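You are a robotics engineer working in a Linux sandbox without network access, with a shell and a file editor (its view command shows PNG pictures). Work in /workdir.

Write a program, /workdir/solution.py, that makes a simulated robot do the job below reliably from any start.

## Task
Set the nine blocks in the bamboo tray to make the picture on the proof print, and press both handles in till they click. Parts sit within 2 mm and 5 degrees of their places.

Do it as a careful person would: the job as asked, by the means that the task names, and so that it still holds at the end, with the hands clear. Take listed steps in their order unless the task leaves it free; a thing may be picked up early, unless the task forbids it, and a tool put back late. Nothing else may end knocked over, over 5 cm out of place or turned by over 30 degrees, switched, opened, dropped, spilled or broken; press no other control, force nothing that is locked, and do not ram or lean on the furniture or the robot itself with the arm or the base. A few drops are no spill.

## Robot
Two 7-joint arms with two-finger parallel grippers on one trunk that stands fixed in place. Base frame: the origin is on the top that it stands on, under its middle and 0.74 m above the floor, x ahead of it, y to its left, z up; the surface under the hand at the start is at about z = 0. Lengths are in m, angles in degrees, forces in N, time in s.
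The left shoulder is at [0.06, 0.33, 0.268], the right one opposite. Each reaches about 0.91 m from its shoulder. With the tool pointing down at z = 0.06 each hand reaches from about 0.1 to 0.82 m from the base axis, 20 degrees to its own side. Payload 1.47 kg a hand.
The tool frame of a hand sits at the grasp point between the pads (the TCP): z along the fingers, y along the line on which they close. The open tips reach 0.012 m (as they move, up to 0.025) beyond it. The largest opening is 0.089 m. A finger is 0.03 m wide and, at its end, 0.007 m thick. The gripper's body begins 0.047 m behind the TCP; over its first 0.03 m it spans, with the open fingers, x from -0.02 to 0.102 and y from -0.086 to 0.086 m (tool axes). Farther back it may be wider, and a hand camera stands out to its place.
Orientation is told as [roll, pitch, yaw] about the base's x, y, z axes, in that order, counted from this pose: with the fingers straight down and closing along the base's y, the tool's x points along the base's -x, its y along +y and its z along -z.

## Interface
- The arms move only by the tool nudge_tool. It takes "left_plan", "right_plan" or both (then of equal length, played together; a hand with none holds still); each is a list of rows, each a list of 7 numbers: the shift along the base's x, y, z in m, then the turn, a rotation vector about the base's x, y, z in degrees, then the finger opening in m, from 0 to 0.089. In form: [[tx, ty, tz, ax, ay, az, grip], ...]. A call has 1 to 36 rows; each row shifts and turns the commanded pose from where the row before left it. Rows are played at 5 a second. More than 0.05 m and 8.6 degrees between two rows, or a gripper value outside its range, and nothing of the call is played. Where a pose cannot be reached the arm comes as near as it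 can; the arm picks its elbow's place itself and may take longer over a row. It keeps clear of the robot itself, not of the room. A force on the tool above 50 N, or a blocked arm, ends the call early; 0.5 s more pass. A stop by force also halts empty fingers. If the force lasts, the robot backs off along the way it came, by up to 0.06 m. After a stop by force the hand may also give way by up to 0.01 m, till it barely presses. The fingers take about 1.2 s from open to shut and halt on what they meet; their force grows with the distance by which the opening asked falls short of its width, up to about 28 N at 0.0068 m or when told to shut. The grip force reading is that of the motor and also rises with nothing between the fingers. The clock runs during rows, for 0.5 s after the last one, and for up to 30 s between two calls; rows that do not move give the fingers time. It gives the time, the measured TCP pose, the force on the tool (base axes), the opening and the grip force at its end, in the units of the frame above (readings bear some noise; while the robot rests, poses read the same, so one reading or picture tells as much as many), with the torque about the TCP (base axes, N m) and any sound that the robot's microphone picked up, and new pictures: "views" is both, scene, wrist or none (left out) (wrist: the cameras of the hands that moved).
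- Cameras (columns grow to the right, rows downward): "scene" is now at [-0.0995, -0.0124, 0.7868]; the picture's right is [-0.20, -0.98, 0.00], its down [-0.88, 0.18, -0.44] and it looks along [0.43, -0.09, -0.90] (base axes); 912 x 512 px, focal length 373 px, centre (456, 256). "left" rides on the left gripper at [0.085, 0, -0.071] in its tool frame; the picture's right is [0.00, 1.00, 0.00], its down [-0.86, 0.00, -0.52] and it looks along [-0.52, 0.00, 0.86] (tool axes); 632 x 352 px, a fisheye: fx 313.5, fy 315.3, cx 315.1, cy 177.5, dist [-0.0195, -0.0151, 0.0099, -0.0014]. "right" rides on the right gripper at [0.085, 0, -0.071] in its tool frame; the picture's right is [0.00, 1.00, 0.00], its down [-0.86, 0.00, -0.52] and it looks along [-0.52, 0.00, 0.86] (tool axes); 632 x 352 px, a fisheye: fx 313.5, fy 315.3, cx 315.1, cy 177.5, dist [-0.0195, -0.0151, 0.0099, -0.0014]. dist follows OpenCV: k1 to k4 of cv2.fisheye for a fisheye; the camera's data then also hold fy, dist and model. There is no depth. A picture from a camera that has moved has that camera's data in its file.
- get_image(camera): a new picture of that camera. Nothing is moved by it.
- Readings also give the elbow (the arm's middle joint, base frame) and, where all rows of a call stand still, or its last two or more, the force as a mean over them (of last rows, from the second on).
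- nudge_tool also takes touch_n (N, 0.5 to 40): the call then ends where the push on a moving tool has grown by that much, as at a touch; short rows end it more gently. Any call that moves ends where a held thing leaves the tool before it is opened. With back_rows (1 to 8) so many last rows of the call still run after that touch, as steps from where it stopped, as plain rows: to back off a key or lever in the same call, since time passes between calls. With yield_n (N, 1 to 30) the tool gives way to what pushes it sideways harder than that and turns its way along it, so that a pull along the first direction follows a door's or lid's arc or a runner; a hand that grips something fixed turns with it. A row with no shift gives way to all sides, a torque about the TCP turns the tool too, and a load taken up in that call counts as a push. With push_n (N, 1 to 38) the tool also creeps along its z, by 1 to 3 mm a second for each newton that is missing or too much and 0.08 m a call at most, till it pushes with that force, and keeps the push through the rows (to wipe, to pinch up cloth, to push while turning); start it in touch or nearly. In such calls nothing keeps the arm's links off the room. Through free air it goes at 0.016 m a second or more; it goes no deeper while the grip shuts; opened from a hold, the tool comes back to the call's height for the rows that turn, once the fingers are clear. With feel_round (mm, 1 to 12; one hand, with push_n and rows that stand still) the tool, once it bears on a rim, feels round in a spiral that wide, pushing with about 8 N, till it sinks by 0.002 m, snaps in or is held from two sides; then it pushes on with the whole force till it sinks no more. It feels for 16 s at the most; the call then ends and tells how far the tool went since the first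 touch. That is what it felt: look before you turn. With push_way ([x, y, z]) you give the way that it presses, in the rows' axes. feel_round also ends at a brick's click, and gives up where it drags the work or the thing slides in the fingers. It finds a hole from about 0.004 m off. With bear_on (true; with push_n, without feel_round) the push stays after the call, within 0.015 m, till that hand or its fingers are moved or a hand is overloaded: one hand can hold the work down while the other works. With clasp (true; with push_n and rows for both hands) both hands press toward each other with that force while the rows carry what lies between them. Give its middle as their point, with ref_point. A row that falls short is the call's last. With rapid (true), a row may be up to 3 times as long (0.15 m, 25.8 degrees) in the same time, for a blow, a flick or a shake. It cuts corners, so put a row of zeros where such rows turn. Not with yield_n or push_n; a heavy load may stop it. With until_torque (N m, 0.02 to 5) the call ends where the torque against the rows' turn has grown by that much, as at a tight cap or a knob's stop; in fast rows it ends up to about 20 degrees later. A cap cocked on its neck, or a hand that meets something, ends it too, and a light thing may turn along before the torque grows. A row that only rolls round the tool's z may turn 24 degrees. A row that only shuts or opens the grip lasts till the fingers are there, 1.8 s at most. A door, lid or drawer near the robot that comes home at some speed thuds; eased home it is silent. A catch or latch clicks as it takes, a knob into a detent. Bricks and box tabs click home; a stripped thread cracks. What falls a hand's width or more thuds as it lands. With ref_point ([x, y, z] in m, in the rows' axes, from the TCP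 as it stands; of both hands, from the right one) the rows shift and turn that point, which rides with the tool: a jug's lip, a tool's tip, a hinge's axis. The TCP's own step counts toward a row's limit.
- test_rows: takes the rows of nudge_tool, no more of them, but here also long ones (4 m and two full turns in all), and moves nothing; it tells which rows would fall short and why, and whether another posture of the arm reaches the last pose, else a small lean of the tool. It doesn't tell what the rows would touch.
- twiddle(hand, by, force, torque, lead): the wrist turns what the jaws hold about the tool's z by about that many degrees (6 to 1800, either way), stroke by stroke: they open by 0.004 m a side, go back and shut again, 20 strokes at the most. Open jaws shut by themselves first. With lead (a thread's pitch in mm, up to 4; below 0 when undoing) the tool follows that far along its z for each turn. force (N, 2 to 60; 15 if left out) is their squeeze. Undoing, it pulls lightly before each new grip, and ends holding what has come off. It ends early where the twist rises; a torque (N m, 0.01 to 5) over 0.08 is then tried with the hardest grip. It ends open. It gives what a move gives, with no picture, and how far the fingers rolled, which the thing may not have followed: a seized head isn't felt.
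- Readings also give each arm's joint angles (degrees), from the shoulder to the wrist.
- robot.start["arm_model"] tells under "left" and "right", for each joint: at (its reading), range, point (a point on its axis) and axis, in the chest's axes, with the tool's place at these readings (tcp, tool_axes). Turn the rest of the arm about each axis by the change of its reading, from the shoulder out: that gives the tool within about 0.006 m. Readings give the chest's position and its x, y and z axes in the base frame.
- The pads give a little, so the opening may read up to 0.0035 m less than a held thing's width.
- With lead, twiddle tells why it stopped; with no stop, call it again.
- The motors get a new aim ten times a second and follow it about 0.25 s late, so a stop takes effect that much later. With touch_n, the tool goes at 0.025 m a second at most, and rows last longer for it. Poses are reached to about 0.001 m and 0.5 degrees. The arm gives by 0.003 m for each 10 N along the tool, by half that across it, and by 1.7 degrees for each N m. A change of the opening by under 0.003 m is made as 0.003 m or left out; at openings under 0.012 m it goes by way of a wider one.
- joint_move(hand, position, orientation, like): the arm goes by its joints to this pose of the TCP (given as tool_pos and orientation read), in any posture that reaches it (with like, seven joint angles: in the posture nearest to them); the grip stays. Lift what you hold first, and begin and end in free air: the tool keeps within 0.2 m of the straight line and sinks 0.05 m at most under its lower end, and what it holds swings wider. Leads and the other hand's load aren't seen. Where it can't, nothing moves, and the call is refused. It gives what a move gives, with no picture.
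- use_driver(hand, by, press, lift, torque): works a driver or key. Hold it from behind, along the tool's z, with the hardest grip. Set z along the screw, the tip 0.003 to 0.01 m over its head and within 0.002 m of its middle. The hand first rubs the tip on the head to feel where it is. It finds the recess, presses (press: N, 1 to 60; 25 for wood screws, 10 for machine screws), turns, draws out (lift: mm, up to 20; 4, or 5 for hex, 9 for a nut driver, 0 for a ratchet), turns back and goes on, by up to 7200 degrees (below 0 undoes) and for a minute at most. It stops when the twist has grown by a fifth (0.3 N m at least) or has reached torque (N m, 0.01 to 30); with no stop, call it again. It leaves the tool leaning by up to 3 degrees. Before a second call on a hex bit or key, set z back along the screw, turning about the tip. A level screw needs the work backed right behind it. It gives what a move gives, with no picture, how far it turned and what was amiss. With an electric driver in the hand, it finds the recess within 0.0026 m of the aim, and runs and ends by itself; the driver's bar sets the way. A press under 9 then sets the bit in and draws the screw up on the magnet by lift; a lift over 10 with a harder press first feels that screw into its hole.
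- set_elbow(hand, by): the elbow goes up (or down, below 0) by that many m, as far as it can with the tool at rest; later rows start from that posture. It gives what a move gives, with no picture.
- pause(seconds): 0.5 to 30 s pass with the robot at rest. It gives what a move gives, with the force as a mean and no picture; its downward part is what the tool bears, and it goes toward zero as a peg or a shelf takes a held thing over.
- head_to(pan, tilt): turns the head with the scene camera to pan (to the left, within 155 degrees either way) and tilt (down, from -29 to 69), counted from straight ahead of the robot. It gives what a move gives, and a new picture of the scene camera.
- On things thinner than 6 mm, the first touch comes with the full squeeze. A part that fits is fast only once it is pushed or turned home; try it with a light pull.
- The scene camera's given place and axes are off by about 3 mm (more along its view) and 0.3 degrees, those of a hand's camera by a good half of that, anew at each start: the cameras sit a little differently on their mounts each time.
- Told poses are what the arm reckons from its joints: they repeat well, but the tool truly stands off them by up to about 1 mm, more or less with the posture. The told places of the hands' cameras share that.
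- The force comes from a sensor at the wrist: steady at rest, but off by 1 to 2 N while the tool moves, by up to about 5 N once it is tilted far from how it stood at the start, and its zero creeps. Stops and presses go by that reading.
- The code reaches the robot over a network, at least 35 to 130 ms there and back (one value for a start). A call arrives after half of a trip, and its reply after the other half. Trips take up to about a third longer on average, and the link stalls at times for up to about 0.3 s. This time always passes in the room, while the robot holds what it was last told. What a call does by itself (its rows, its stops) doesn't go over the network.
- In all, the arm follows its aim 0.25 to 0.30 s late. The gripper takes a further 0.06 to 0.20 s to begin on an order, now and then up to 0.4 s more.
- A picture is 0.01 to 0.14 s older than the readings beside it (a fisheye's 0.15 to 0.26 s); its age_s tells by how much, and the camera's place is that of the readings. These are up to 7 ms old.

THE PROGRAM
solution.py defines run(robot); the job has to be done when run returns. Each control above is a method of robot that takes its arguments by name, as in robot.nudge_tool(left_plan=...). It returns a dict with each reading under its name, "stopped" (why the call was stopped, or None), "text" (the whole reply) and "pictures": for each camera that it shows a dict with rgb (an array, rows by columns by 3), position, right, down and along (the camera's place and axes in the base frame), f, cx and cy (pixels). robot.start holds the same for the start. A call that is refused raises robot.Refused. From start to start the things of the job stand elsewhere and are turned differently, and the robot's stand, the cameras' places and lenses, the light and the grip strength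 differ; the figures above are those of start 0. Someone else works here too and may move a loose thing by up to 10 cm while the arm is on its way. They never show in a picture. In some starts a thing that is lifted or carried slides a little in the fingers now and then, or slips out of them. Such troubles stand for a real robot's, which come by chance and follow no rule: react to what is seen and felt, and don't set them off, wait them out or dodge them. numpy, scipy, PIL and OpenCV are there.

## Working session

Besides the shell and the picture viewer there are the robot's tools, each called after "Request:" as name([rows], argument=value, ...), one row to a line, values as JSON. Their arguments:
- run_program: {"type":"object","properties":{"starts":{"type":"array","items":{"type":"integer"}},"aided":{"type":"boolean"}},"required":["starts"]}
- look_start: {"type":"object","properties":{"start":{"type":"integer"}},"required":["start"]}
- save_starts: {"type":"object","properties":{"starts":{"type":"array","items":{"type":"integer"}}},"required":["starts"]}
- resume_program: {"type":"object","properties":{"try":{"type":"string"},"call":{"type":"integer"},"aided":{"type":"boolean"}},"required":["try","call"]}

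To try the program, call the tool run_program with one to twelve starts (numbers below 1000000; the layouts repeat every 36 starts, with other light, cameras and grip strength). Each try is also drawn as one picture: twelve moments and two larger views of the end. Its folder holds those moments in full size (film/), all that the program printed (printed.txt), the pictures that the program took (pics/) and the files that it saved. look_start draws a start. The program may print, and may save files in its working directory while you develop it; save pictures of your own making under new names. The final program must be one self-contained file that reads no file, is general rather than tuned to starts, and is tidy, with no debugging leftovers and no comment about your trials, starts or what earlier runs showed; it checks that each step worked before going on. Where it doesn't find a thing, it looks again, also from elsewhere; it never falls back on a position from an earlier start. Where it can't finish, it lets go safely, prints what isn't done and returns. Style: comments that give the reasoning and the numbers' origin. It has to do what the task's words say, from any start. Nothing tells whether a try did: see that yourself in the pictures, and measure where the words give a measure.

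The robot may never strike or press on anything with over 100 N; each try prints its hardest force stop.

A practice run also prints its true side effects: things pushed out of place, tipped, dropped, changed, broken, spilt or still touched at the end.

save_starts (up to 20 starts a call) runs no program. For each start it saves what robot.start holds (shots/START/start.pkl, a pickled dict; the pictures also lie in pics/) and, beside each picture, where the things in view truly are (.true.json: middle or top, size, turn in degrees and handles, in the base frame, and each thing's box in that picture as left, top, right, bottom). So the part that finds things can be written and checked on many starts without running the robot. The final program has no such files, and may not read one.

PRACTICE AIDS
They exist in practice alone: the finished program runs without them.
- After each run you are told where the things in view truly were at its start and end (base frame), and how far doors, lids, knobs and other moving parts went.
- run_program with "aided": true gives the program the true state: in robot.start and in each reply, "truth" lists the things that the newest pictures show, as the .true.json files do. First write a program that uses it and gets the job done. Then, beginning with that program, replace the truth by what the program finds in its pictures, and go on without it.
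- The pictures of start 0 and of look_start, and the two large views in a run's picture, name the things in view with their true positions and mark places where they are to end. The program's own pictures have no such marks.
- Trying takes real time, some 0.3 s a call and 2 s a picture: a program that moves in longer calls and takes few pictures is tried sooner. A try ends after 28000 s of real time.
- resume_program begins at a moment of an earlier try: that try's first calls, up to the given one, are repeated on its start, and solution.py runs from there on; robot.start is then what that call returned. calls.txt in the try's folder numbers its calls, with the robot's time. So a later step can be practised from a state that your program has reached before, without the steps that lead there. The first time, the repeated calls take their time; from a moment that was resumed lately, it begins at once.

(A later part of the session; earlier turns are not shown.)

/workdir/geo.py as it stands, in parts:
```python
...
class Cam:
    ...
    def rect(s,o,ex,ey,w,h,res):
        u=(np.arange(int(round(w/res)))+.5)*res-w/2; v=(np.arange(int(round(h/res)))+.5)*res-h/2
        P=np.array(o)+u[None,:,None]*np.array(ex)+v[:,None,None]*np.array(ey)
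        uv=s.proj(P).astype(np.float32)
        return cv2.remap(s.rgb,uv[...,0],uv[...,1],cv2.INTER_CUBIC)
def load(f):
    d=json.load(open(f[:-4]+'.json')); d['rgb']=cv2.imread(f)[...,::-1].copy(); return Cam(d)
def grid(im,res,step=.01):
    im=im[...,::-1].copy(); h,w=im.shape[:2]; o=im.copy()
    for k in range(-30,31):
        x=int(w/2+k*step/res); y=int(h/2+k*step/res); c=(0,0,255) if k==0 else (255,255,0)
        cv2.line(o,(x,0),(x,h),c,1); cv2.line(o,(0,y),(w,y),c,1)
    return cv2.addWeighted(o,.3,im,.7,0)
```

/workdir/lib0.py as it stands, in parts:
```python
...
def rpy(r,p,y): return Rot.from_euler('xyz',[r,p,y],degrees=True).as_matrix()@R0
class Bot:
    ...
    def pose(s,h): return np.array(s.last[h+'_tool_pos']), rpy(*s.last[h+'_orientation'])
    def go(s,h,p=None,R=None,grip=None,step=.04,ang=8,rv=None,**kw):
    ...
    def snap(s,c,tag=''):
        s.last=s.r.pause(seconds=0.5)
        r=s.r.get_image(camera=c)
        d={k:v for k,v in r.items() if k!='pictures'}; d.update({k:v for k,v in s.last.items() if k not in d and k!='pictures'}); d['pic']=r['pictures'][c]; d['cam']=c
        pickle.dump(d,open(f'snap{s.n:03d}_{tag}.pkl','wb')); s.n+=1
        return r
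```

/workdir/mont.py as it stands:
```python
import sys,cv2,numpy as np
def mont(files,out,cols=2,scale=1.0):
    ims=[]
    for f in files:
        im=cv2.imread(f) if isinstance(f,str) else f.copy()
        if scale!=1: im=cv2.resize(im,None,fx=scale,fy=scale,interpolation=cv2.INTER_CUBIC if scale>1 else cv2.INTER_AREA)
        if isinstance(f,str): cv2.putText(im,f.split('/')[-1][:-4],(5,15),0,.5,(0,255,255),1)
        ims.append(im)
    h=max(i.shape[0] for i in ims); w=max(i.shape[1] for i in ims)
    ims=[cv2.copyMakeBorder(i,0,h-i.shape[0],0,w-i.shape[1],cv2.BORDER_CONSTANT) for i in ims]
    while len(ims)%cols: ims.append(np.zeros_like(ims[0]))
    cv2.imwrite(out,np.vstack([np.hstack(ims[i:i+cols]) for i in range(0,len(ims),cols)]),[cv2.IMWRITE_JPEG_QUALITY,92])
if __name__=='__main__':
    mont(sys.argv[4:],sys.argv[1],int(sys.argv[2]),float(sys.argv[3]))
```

View /workdir/tmp/a.jpg

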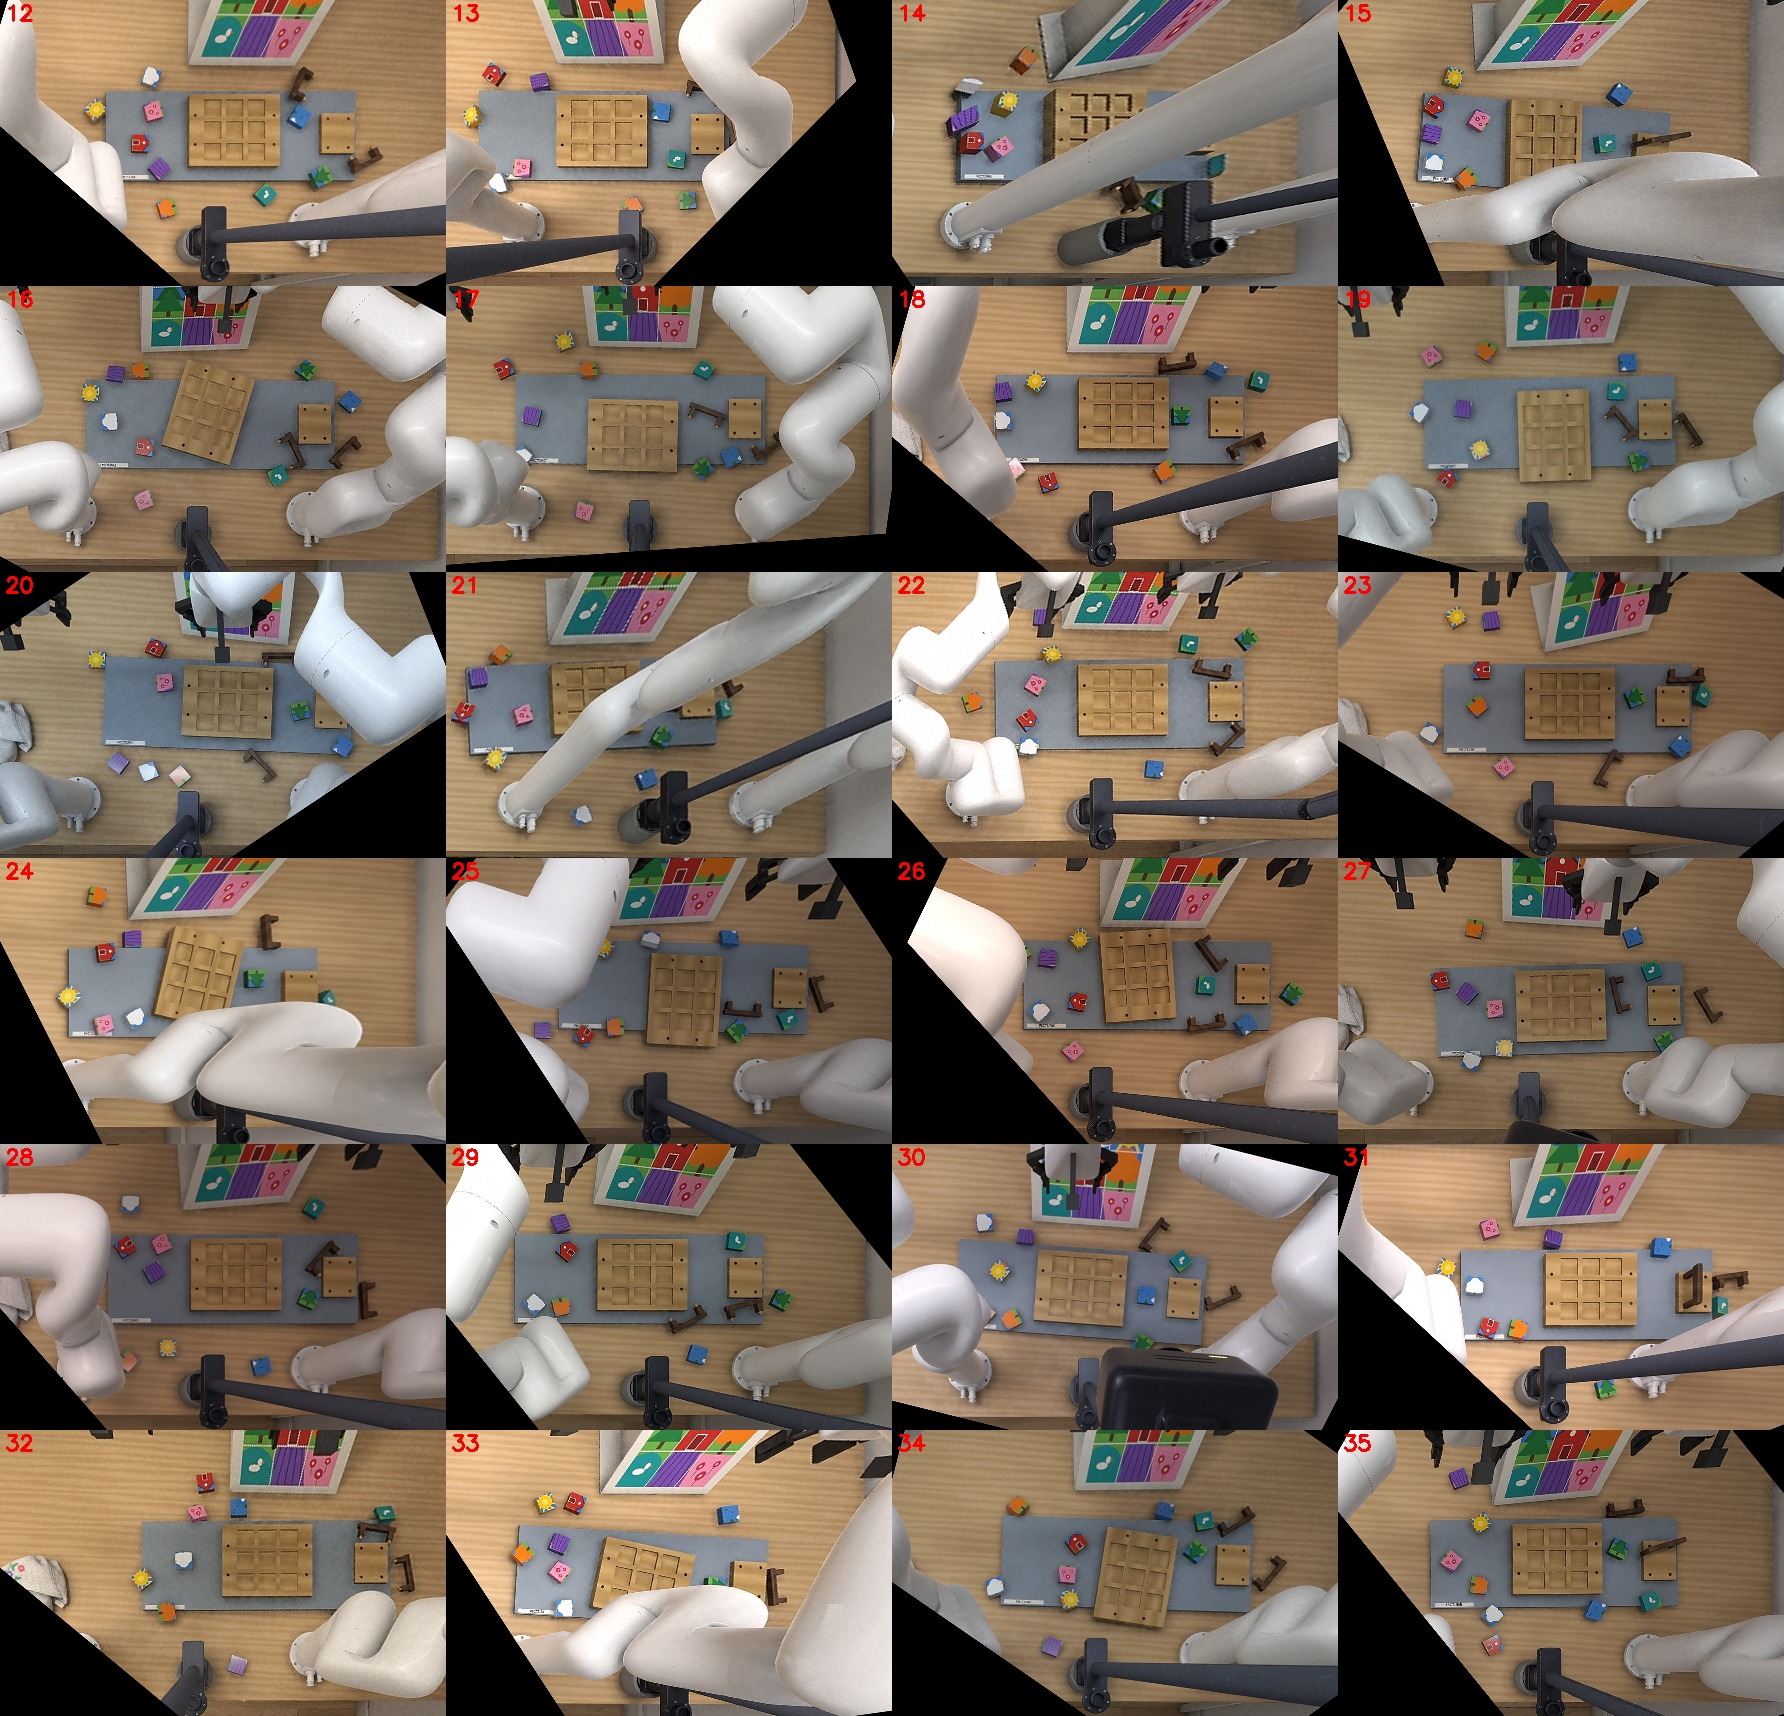

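```bash
cd /workdir; cat > exp2.py <<'E'
def jm(b,h,p,o,like=None):
    t=b.last['time']
    try:
        kw={} if like is None else {'like':like}
        b.last=b.r.joint_move(hand=h,position=p,orientation=o,**kw)
        print('JM',h,p,o,'->',b.last[h+'_tool_pos'],b.last[h+'_orientation'],b.last[h+'_joint angles'],'dt',round(b.last['time']-t,1),b.last['stopped'],'|',b.last['text'].split('head pan')[-1][20:])
    except b.r.Refused as e: print('JM refused',h,p,o,e)
def tr(b,h,pts):
    p0,Ra=b.pose(h); rows=[]
    for p,R in pts:
        rows.append([*map(float,np.array(p)-p0),*map(float,np.degrees(Rot.from_matrix(R@Ra.T).as_rotvec())),.06]); p0,Ra=np.array(p),R
    try:
        r=b.r.test_rows(**{h+'_plan':rows}); print('TR',h,[p for p,R in pts],{k:v for k,v in r.items() if k not in('truth','text')},r['text'])
    except b.r.Refused as e: print('TR refused',e)
def run(robot):
    b=Bot(robot)
    jm(b,'left',[.3,.40,.30],[0,0,90])
    jm(b,'right',[.3,-.2,.30],[0,0,-90])
    for yaw in (-30,-90,-170):
        tr(b,'right',[([.2,-.1,.2],rpy(0,0,yaw)),([.113,.02,.2],rpy(0,0,yaw)),([.113,.02,.03],rpy(0,0,yaw))])
    tr(b,'right',[([.2,-.2,.2],rpy(0,0,-90)),([.09,-.225,.2],rpy(0,0,-90)),([.09,-.225,.03],rpy(0,0,-90))])
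    tr(b,'right',[([.55,0,.1],rpy(0,0,-90))])
    tr(b,'right',[([.3,-.2,-.05],rpy(0,0,-90))])
    tr(b,'right',[([.3,-.2,.3],rpy(0,0,-200)),([.3,-.2,.3],rpy(0,0,-300)),([.3,-.2,.3],rpy(0,0,-400))])
    jm(b,'right',[.3,-.2,.12],[0,0,-90])
    for d in ([.0003,0,0],)*4+([-.0003,0,0],)*4+([0,.0005,0],)*3+([0,-.0005,0],)*3+([0,0,0],)*2+([0,0,-.002],)*3:
        b.last=robot.nudge_tool(right_plan=[[*d,0,0,0,.089]]); print(d,b.last['right_tool_pos'],b.last['right_orientation'],b.last['time'])
    b.last=robot.pause(seconds=1); print(b.last['right_tool_pos'],b.last['right_orientation'])
    jm(b,'right',[.3,-.2,.12],[0,0,60])
    jm(b,'right',[.3,-.2,.12],[0,0,170])
    jm(b,'right',[.3,-.2,.12],[0,0,-90],[10,-20,20,160,10,40,-60])
    jm(b,'right',[.3,-.2,.12],[0,0,-90],[60,-20,-40,160,-20,40,-60])
    jm(b,'right',[.25,-.2,.25],[0,0,90]); b.snap('right','mast')
    jm(b,'right',[.25,-.05,.25],[0,30,180]); b.snap('right','mast')
    jm(b,'right',[.1,-.17,.25],[0,-30,90]); b.snap('right','mast')
    jm(b,'right',[.3,-.2,.3],[0,0,-90])
    jm(b,'left',[.3,.15,.2],[0,0,180])
    jm(b,'right',[.3,-.15,.25],[0,-59,90]); b.snap('right','grip'); b.snap('scene','grip')
    b.go('left',grip=.046); b.snap('right','grip')
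    b.go('left',grip=.014); b.snap('right','grip')
    jm(b,'left',[.3,.15,.2],[0,0,90]); b.snap('right','grip')
    b.go('left',grip=.06); b.snap('right','grip')
    b.go('left',grip=.089); b.snap('right','grip')
    jm(b,'left',[.3,.15,.1],[0,0,0]); b.snap('right','grip')
    jm(b,'right',[.3,-.2,.3],[0,0,-90])
    jm(b,'right',[.56,-.28,.15],[0,0,-90])
    print(b.last['text'])
E
cat lib0.py exp2.py > solution.py
```

```text
(no output)
```

Request:
run_program(starts=[0])

```text
start 0: the program ran to its end; ended at 76 s after 70 calls; force stops 0; side effects: none; picture: runs/005_start0/film.png
truly, at the start (base frame, m): bamboo tray middle [0.265, -0.05, 0.019], turned -90.0 degrees; blue picture block middle [-0.01, -0.202, 0.006], turned 151.0 degrees; white picture block middle [0.315, 0.131, 0.017], turned -159.0 degrees; yellow picture block middle [0.222, 0.151, 0.017], turned -48.0 degrees; green picture block middle [0.243, -0.212, 0.017], turned 83.0 degrees; red picture block middle [0.418, 0.148, 0.006], turned -171.0 degrees; orange picture block middle [0.145, 0.125, 0.017], turned 13.0 degrees; teal picture block middle [0.297, -0.472, 0.006], turned 91.0 degrees; purple picture block middle [0.206, 0.303, 0.016], turned -63.0 degrees; pink picture block middle [0.291, 0.259, 0.017], turned -5.0 degrees; tray handle middle [0.198, -0.44, 0.013], turned -57.0 degrees; tray handle middle [0.346, -0.308, 0.018], turned 15.0 degrees; proof print middle [0.556, 0.012, 0.133], turned -90.0 degrees; picture work board middle [0.26, -0.05, 0.011], turned -90.0 degrees
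truly, at the end (base frame, m): bamboo tray middle [0.265, -0.05, 0.019], turned -90.0 degrees; blue picture block middle [-0.01, -0.202, 0.006], turned 151.0 degrees; white picture block middle [0.315, 0.131, 0.017], turned -159.0 degrees; yellow picture block middle [0.222, 0.151, 0.017], turned -48.0 degrees; green picture block middle [0.243, -0.212, 0.017], turned 83.0 degrees; red picture block middle [0.418, 0.148, 0.006], turned -171.0 degrees; orange picture block middle [0.145, 0.125, 0.017], turned 13.0 degrees; teal picture block middle [0.297, -0.472, 0.006], turned 91.0 degrees; purple picture block middle [0.206, 0.303, 0.016], turned -63.0 degrees; pink picture block middle [0.291, 0.259, 0.017], turned -5.0 degrees; tray handle middle [0.198, -0.44, 0.013], turned -57.0 degrees; tray handle middle [0.346, -0.308, 0.018], turned 15.0 degrees; picture work board middle [0.26, -0.05, 0.011], turned -90.0 degrees; proof print middle [0.556, 0.012, 0.133], turned -90.0 degrees

JM refused right [0.1, -0.17, 0.25] [0, -30, 90] it found no way there; nothing moved
JM right [0.3, -0.2, 0.3] [0, 0, -90] -> [0.2998, -0.2004, 0.2995] [0.1, 0.0, -90.1] [55.2, -44.3, -18.7, 139.8, -13.1, 83.0, -46.7] dt 2.7 None | ]
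JM left [0.3, 0.15, 0.2] [0, 0, 180] -> [0.3, 0.15, 0.1999] [-0.2, -0.1, 180.0] [-25.7, -55.6, 51.6, 147.9, 41.1, 78.1, -0.6] dt 2.8 None | ]
JM right [0.3, -0.15, 0.25] [0, -59, 90] -> [0.2997, -0.1497, 0.2497] [0.3, -59.0, 89.6] [-17.4, -43.2, 10.8, 163.0, 65.2, 85.3, 57.8] dt 2.9 None | ]
left want [0.3001 0.15   0.2001] got [0.3001, 0.15, 0.2001] [-0.2, 0.0, 179.9] w 0.046 F [0.0, -0.1, 0.0] q [-25.7, -55.6, 51.5, 147.9, 41.1, 78.1, -0.6] t 55.2 None
left want [0.3001 0.15   0.2001] got [0.3001, 0.15, 0.2001] [-0.2, 0.0, 179.9] w 0.014 F [0.0, 0.1, 0.0] q [-25.7, -55.6, 51.5, 147.9, 41.1, 78.1, -0.6] t 57.9 None
JM left [0.3, 0.15, 0.2] [0, 0, 90] -> [0.2999, 0.15, 0.2004] [0.0, 0.2, 90.0] [25.9, -33.3, 10.0, 151.3, 6.4, 61.6, -58.8] dt 2.3 None | ]
left want [0.3    0.1498 0.2003] got [0.3, 0.1498, 0.2002] [0.0, 0.2, 89.9] w 0.0591 F [0.0, 0.0, 0.1] q [25.8, -33.2, 10.0, 151.3, 6.4, 61.6, -58.9] t 64.1 None
left want [0.3    0.1498 0.2002] got [0.3, 0.1498, 0.2002] [0.0, 0.2, 89.9] w 0.0888 F [0.1, 0.0, 0.1] q [25.8, -33.2, 10.0, 151.3, 6.4, 61.6, -58.9] t 66.7 None
JM left [0.3, 0.15, 0.1] [0, 0, 0] -> [0.2996, 0.1504, 0.1002] [0.1, 0.0, 0.1] [59.1, -22.5, -24.1, 160.7, -13.9, 40.8, -132.7] dt 2.5 None | ]
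JM right [0.3, -0.2, 0.3] [0, 0, -90] -> [0.2999, -0.2001, 0.3004] [0.0, 0.2, -90.1] [55.2, -44.3, -18.8, 139.7, -12.9, 83.0, -46.8] dt 3.0 None | ]
JM right [0.56, -0.28, 0.15] [0, 0, -90] -> [0.5605, -0.2798, 0.1498] [-0.4, 0.2, -89.9] [6.0, 11.5, -0.3, 116.1, 0.3, 52.7, -84.7] dt 1.9 None | ]
time: 76.3
left_tool_pos: [0.2998, 0.1502, 0.1004]
left_orientation: [0.0, -0.1, 0.1]
left_ft_force: [0.0, -0.2, 0.0]
left_torque: [0.02, 0.0, 0.0]
left_grip_width: 0.0888
left_gripper_force: 0.0
left_joint angles: [59.1, -22.5, -24.1, 160.7, -13.9, 40.8, -132.6]
left_elbow: [0.0441, 0.399, 0.5572]
right_tool_pos: [0.5605, -0.2798, 0.1498]
right_orientation: [-0.4, 0.2, -89.9]
right_ft_force: [-0.3, 0.2, -0.5]
right_torque: [-0.04, -0.05, 0.0]
right_grip_width: 0.0888
right_gripper_force: 0.1
right_joint angles: [6.0, 11.5, -0.3, 116.1, 0.3, 52.7, -84.7]
right_elbow: [0.1691, -0.3188, 0.545]
chest position: [0.0003, -0.0001, 0.2679]
chest axes: [[1.0, 0.0, 0.0], [0.0, 1.0, 0.0], [0.0, 0.0, 1.0]]
head pan, tilt: [-11.5, 64.2]
```

```bash
cd /workdir/runs/005_start0; grep -n "" printed.txt | head -60 | cut -c1-700; ls pics | grep png | tr '\n' ' '; cd /workdir; python3 mont.py tmp/a.jpg 3 1 $(ls runs/005_start0/pics/*right.png | tail -n +2)
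```

```text
1:JM left [0.3, 0.4, 0.3] [0, 0, 90] -> [0.3001, 0.4003, 0.2992] [0.1, 0.2, 90.3] [4.0, -47.7, -13.7, 142.4, -10.0, 84.7, -94.0] dt 1.9 None | ]
2:JM right [0.3, -0.2, 0.3] [0, 0, -90] -> [0.2994, -0.2004, 0.2999] [0.1, -0.1, -90.3] [-14.1, -49.2, 28.6, 139.0, 21.1, 86.6, -85.4] dt 1.9 None | ]
3:TR right [[0.2, -0.1, 0.2], [0.113, 0.02, 0.2], [0.113, 0.02, 0.03]] {'stopped': None, 'every row is in reach': '', 'pictures': {}} every row is in reach
4:TR right [[0.2, -0.1, 0.2], [0.113, 0.02, 0.2], [0.113, 0.02, 0.03]] {'stopped': None, 'every row is in reach': '', 'pictures': {}} every row is in reach
5:TR right [[0.2, -0.1, 0.2], [0.113, 0.02, 0.2], [0.113, 0.02, 0.03]] {'stopped': None, 'every row is in reach': '', 'pictures': {}} every row is in reach
6:TR right [[0.2, -0.2, 0.2], [0.09, -0.225, 0.2], [0.09, -0.225, 0.03]] {'stopped': None, 'right hand would fall short': "row 2, 3 (row 2: the arm would meet the robot's body; short by 0.026 m and 0.0 degrees; no clear posture reaches the last pose from here; it does with the tool turned by [-11.0, -11.0, 0.0] degrees about the base axes)", 'pictures': {}} right hand would fall short: row 2, 3 (row 2: the arm would meet the robot's body; short by 0.026 m and 0.0 degrees; no clear posture reaches the last pose from here; it does with the tool turned by [-11.0, -11.0, 0.0] degrees about the base axes)
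7:TR right [[0.55, 0, 0.1]] {'stopped': None, 'every row is in reach': '', 'pictures': {}} every row is in reach
8:TR right [[0.3, -0.2, -0.05]] {'stopped': None, 'every row is in reach': '', 'pictures': {}} every row is in reach
9:TR right [[0.3, -0.2, 0.3], [0.3, -0.2, 0.3], [0.3, -0.2, 0.3]] {'stopped': None, 'right hand would fall short': "row 3 (row 3: the arm would meet the robot's body; short by 0.0 m and 22.0 degrees; another posture of the arm reaches the last pose)", 'pictures': {}} right hand would fall short: row 3 (row 3: the arm would meet the robot's body; short by 0.0 m and 22.0 degrees; another posture of the arm reaches the last pose)
10:JM right [0.3, -0.2, 0.12] [0, 0, -90] -> [0.2995, -0.2001, 0.1191] [-0.1, -0.2, -89.8] [21.9, -30.8, 7.3, 164.2, 5.0, 46.7, -65.5] dt 2.3 None | ]
11:[0.0003, 0, 0] [0.2997, -0.2001, 0.1196] [-0.1, -0.1, -89.8] 6.9
12:[0.0003, 0, 0] [0.3007, -0.2005, 0.1198] [-0.1, -0.1, -89.9] 7.8
13:[0.0003, 0, 0] [0.3006, -0.2005, 0.1198] [-0.1, -0.1, -89.8] 8.6
14:[0.0003, 0, 0] [0.3006, -0.2005, 0.1198] [-0.1, -0.1, -89.8] 9.4
15:[-0.0003, 0, 0] [0.3006, -0.2005, 0.1198] [-0.1, -0.1, -89.8] 10.2
16:[-0.0003, 0, 0] [0.3006, -0.2005, 0.1198] [-0.1, -0.1, -89.8] 11.0
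17:[-0.0003, 0, 0] [0.3006, -0.2005, 0.1198] [-0.1, -0.1, -89.8] 11.8
18:[-0.0003, 0, 0] [0.2997, -0.2, 0.1197] [-0.1, -0.1, -89.8] 12.7
19:[0, 0.0005, 0] [0.2998, -0.1991, 0.1196] [-0.1, -0.1, -89.8] 13.5
20:[0, 0.0005, 0] [0.2998, -0.1992, 0.1196] [-0.1, -0.1, -89.8] 14.3
21:[0, 0.0005, 0] [0.3002, -0.198, 0.1196] [-0.1, -0.1, -89.8] 15.1
22:[0, -0.0005, 0] [0.3, -0.1992, 0.1197] [-0.1, -0.1, -89.8] 15.9
23:[0, -0.0005, 0] [0.3, -0.1991, 0.1198] [-0.1, -0.1, -89.8] 16.8
24:[0, -0.0005, 0] [0.2999, -0.2002, 0.1197] [-0.1, -0.1, -89.8] 17.6
25:[0, 0, 0] [0.2999, -0.2002, 0.1197] [-0.1, -0.1, -89.8] 18.4
26:[0, 0, 0] [0.2999, -0.2002, 0.1197] [-0.1, -0.1, -89.8] 19.2
27:[0, 0, -0.002] [0.2999, -0.2, 0.1184] [-0.1, -0.1, -89.8] 20.1
28:[0, 0, -0.002] [0.3, -0.2002, 0.1159] [-0.1, -0.1, -89.8] 20.9
29:[0, 0, -0.002] [0.3004, -0.1998, 0.1135] [-0.1, -0.1, -89.8] 21.7
30:[0.3004, -0.1998, 0.1136] [-0.1, -0.1, -89.8]
31:JM right [0.3, -0.2, 0.12] [0, 0, 60] -> [0.2998, -0.1997, 0.1199] [0.0, -0.1, 60.1] [-24.6, -49.8, 55.4, 161.1, 45.6, 61.9, 112.8] dt 4.3 None | ]
32:JM right [0.3, -0.2, 0.12] [0, 0, 170] -> [0.3003, -0.1997, 0.1199] [0.1, 0.2, 170.2] [37.4, -31.1, -9.6, 164.2, -7.1, 46.7, 43.8] dt 2.1 None | ]
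33:JM right [0.3, -0.2, 0.12] [0, 0, -90] -> [0.3001, -0.2001, 0.1204] [0.0, 0.2, -90.0] [14.7, -31.7, 15.0, 164.1, 10.9, 47.1, -69.9] dt 3.1 None | ]
34:JM right [0.3, -0.2, 0.12] [0, 0, -90] -> [0.2999, -0.1996, 0.1199] [0.1, 0.0, -90.0] [54.8, -34.2, -28.8, 163.7, -21.0, 48.9, -45.4] dt 1.6 None | ]
35:JM right [0.25, -0.2, 0.25] [0, 0, 90] -> [0.25, -0.1997, 0.2503] [-0.3, -0.1, 90.0] [-30.2, -74.6, 38.8, 149.8, 37.8, 98.2, 78.3] dt 3.3 None | ]
36:JM right [0.25, -0.05, 0.25] [0, 30, 180] -> [0.2502, -0.0495, 0.2502] [0.0, 30.1, 179.8] [12.7, -59.0, 50.8, 151.7, 22.2, 54.9, 43.2] dt 1.8 None | ]
37:JM refused right [0.1, -0.17, 0.25] [0, -30, 90] it found no way there; nothing moved
38:JM right [0.3, -0.2, 0.3] [0, 0, -90] -> [0.2998, -0.2004, 0.2995] [0.1, 0.0, -90.1] [55.2, -44.3, -18.7, 139.8, -13.1, 83.0, -46.7] dt 2.7 None | ]
39:JM left [0.3, 0.15, 0.2] [0, 0, 180] -> [0.3, 0.15, 0.1999] [-0.2, -0.1, 180.0] [-25.7, -55.6, 51.6, 147.9, 41.1, 78.1, -0.6] dt 2.8 None | ]
40:JM right [0.3, -0.15, 0.25] [0, -59, 90] -> [0.2997, -0.1497, 0.2497] [0.3, -59.0, 89.6] [-17.4, -43.2, 10.8, 163.0, 65.2, 85.3, 57.8] dt 2.9 None | ]
41:left want [0.3001 0.15   0.2001] got [0.3001, 0.15, 0.2001] [-0.2, 0.0, 179.9] w 0.046 F [0.0, -0.1, 0.0] q [-25.7, -55.6, 51.5, 147.9, 41.1, 78.1, -0.6] t 55.2 None
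42:left want [0.3001 0.15   0.2001] got [0.3001, 0.15, 0.2001] [-0.2, 0.0, 179.9] w 0.014 F [0.0, 0.1, 0.0] q [-25.7, -55.6, 51.5, 147.9, 41.1, 78.1, -0.6] t 57.9 None
43:JM left [0.3, 0.15, 0.2] [0, 0, 90] -> [0.2999, 0.15, 0.2004] [0.0, 0.2, 90.0] [25.9, -33.3, 10.0, 151.3, 6.4, 61.6, -58.8] dt 2.3 None | ]
44:left want [0.3    0.1498 0.2003] got [0.3, 0.1498, 0.2002] [0.0, 0.2, 89.9] w 0.0591 F [0.0, 0.0, 0.1] q [25.8, -33.2, 10.0, 151.3, 6.4, 61.6, -58.9] t 64.1 None
45:left want [0.3    0.1498 0.2002] got [0.3, 0.1498, 0.2002] [0.0, 0.2, 89.9] w 0.0888 F [0.1, 0.0, 0.1] q [25.8, -33.2, 10.0, 151.3, 6.4, 61.6, -58.9] t 66.7 None
46:JM left [0.3, 0.15, 0.1] [0, 0, 0] -> [0.2996, 0.1504, 0.1002] [0.1, 0.0, 0.1] [59.1, -22.5, -24.1, 160.7, -13.9, 40.8, -132.7] dt 2.5 None | ]
47:JM right [0.3, -0.2, 0.3] [0, 0, -90] -> [0.2999, -0.2001, 0.3004] [0.0, 0.2, -90.1] [55.2, -44.3, -18.8, 139.7, -12.9, 83.0, -46.8] dt 3.0 None | ]
48:JM right [0.56, -0.28, 0.15] [0, 0, -90] -> [0.5605, -0.2798, 0.1498] [-0.4, 0.2, -89.9] [6.0, 11.5, -0.3, 116.1, 0.3, 52.7, -84.7] dt 1.9 None | ]
49:time: 76.3
50:left_tool_pos: [0.2998, 0.1502, 0.1004]
51:left_orientation: [0.0, -0.1, 0.1]
52:left_ft_force: [0.0, -0.2, 0.0]
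53:left_torque: [0.02, 0.0, 0.0]
54:left_grip_width: 0.0888
55:left_gripper_force: 0.0
56:left_joint angles: [59.1, -22.5, -24.1, 160.7, -13.9, 40.8, -132.6]
57:left_elbow: [0.0441, 0.399, 0.5572]
58:right_tool_pos: [0.5605, -0.2798, 0.1498]
59:right_orientation: [-0.4, 0.2, -89.9]
60:right_ft_force: [-0.3, 0.2, -0.5]
000_left.png 000_right.png 000_scene.png 043_right.png 046_right.png 050_right.png 056_right.png 059_scene.png 062_right.png 066_right.png 069_right.png 073_right.png 076_right.png 080_right.png 
```

View /workdir/tmp/a.jpg

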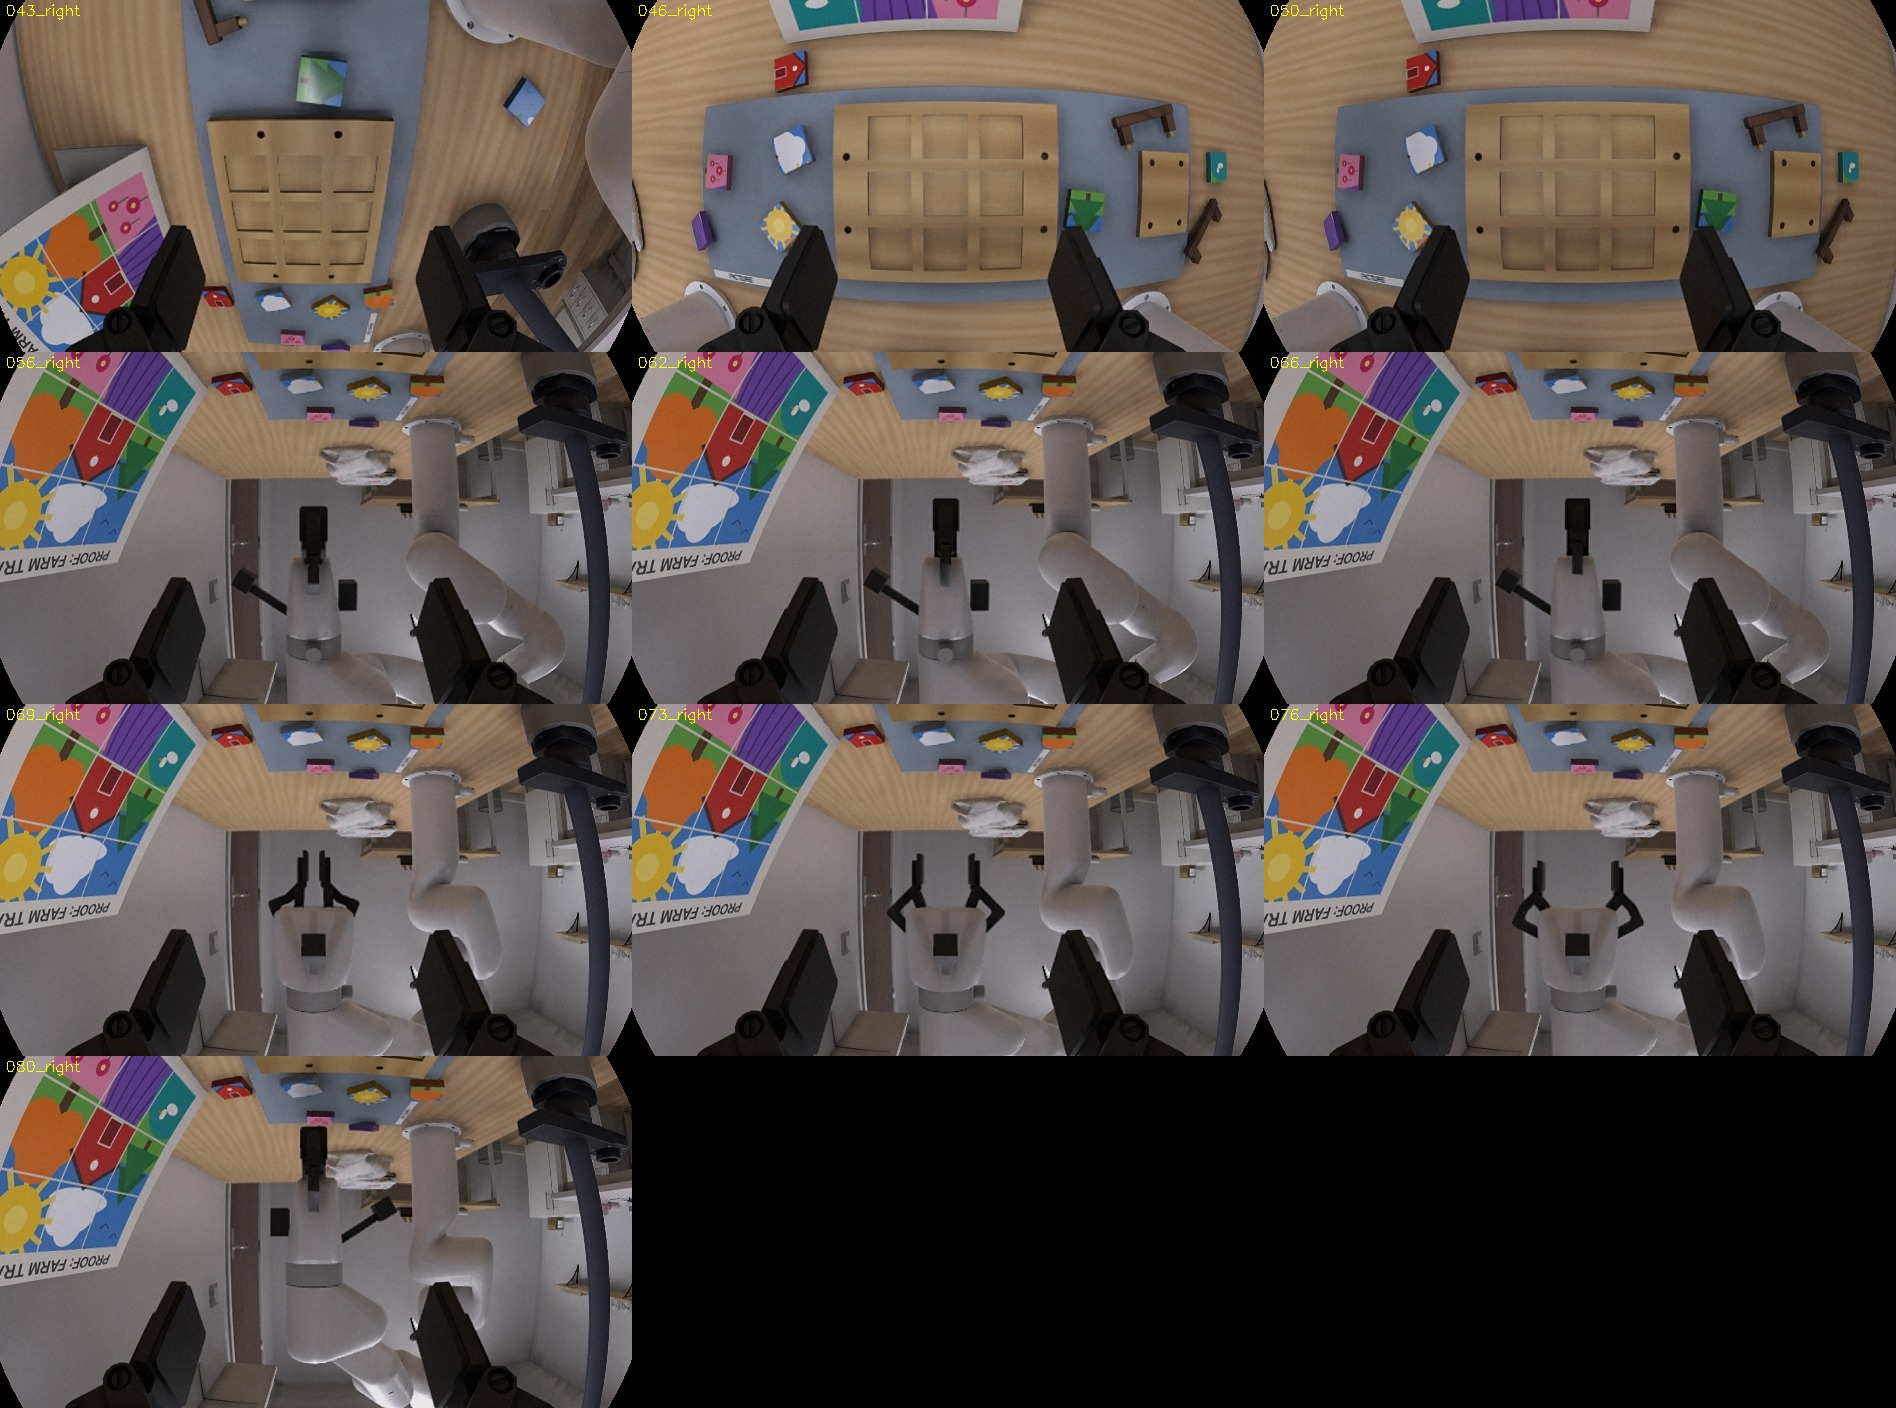

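```bash
cd /workdir; python3 - <<'E'
from geo import *
from mont import mont
P='runs/005_start0/pics/'
res=.0008
def g(im): return grid((255*(im/255.)**.6).astype(np.uint8),res,.02)
# picture centre = 0.14 above the TCP; grid 20 mm
o=[]
for f,z in (('062',.2),('069',.2),('073',.2),('076',.2)):
    o.append(g(load(P+f+'_right.png').rect([.3,.15,z+.08],[1,0,0],[0,0,-1],.28,.28,res*.6)) if 0 else grid((255*(load(P+f+'_right.png').rect([.3,.15,z+.06],[1,0,0],[0,0,-1],.24,.24,.0005)/255.)**.6).astype(np.uint8),.0005,.02))
mont(o,'tmp/a.jpg',4)
o=[g(load(P+'080_right.png').rect([.3,.15,.1+.14],[1,0,0],[0,0,-1],.4,.4,res)), g(load(P+'080_right.png').rect([0,.0,.2],[1,0,0],[0,0,-1],.4,.4,res)),
   g(load('shots/14/pics/000_scene.png').rect([0,.0,.2],[1,0,0],[0,0,-1],.4,.4,res))]
mont(o,'tmp/b.jpg',3)
mont([cv2.imread('tmp/a.jpg'),cv2.imread('tmp/b.jpg')],'tmp/a.jpg',1)
mont([f'shots/{s}/pics/000_scene.png' for s in (14,21,15,22)],'tmp/b.jpg',2)
E
```

```text
(no output)
```

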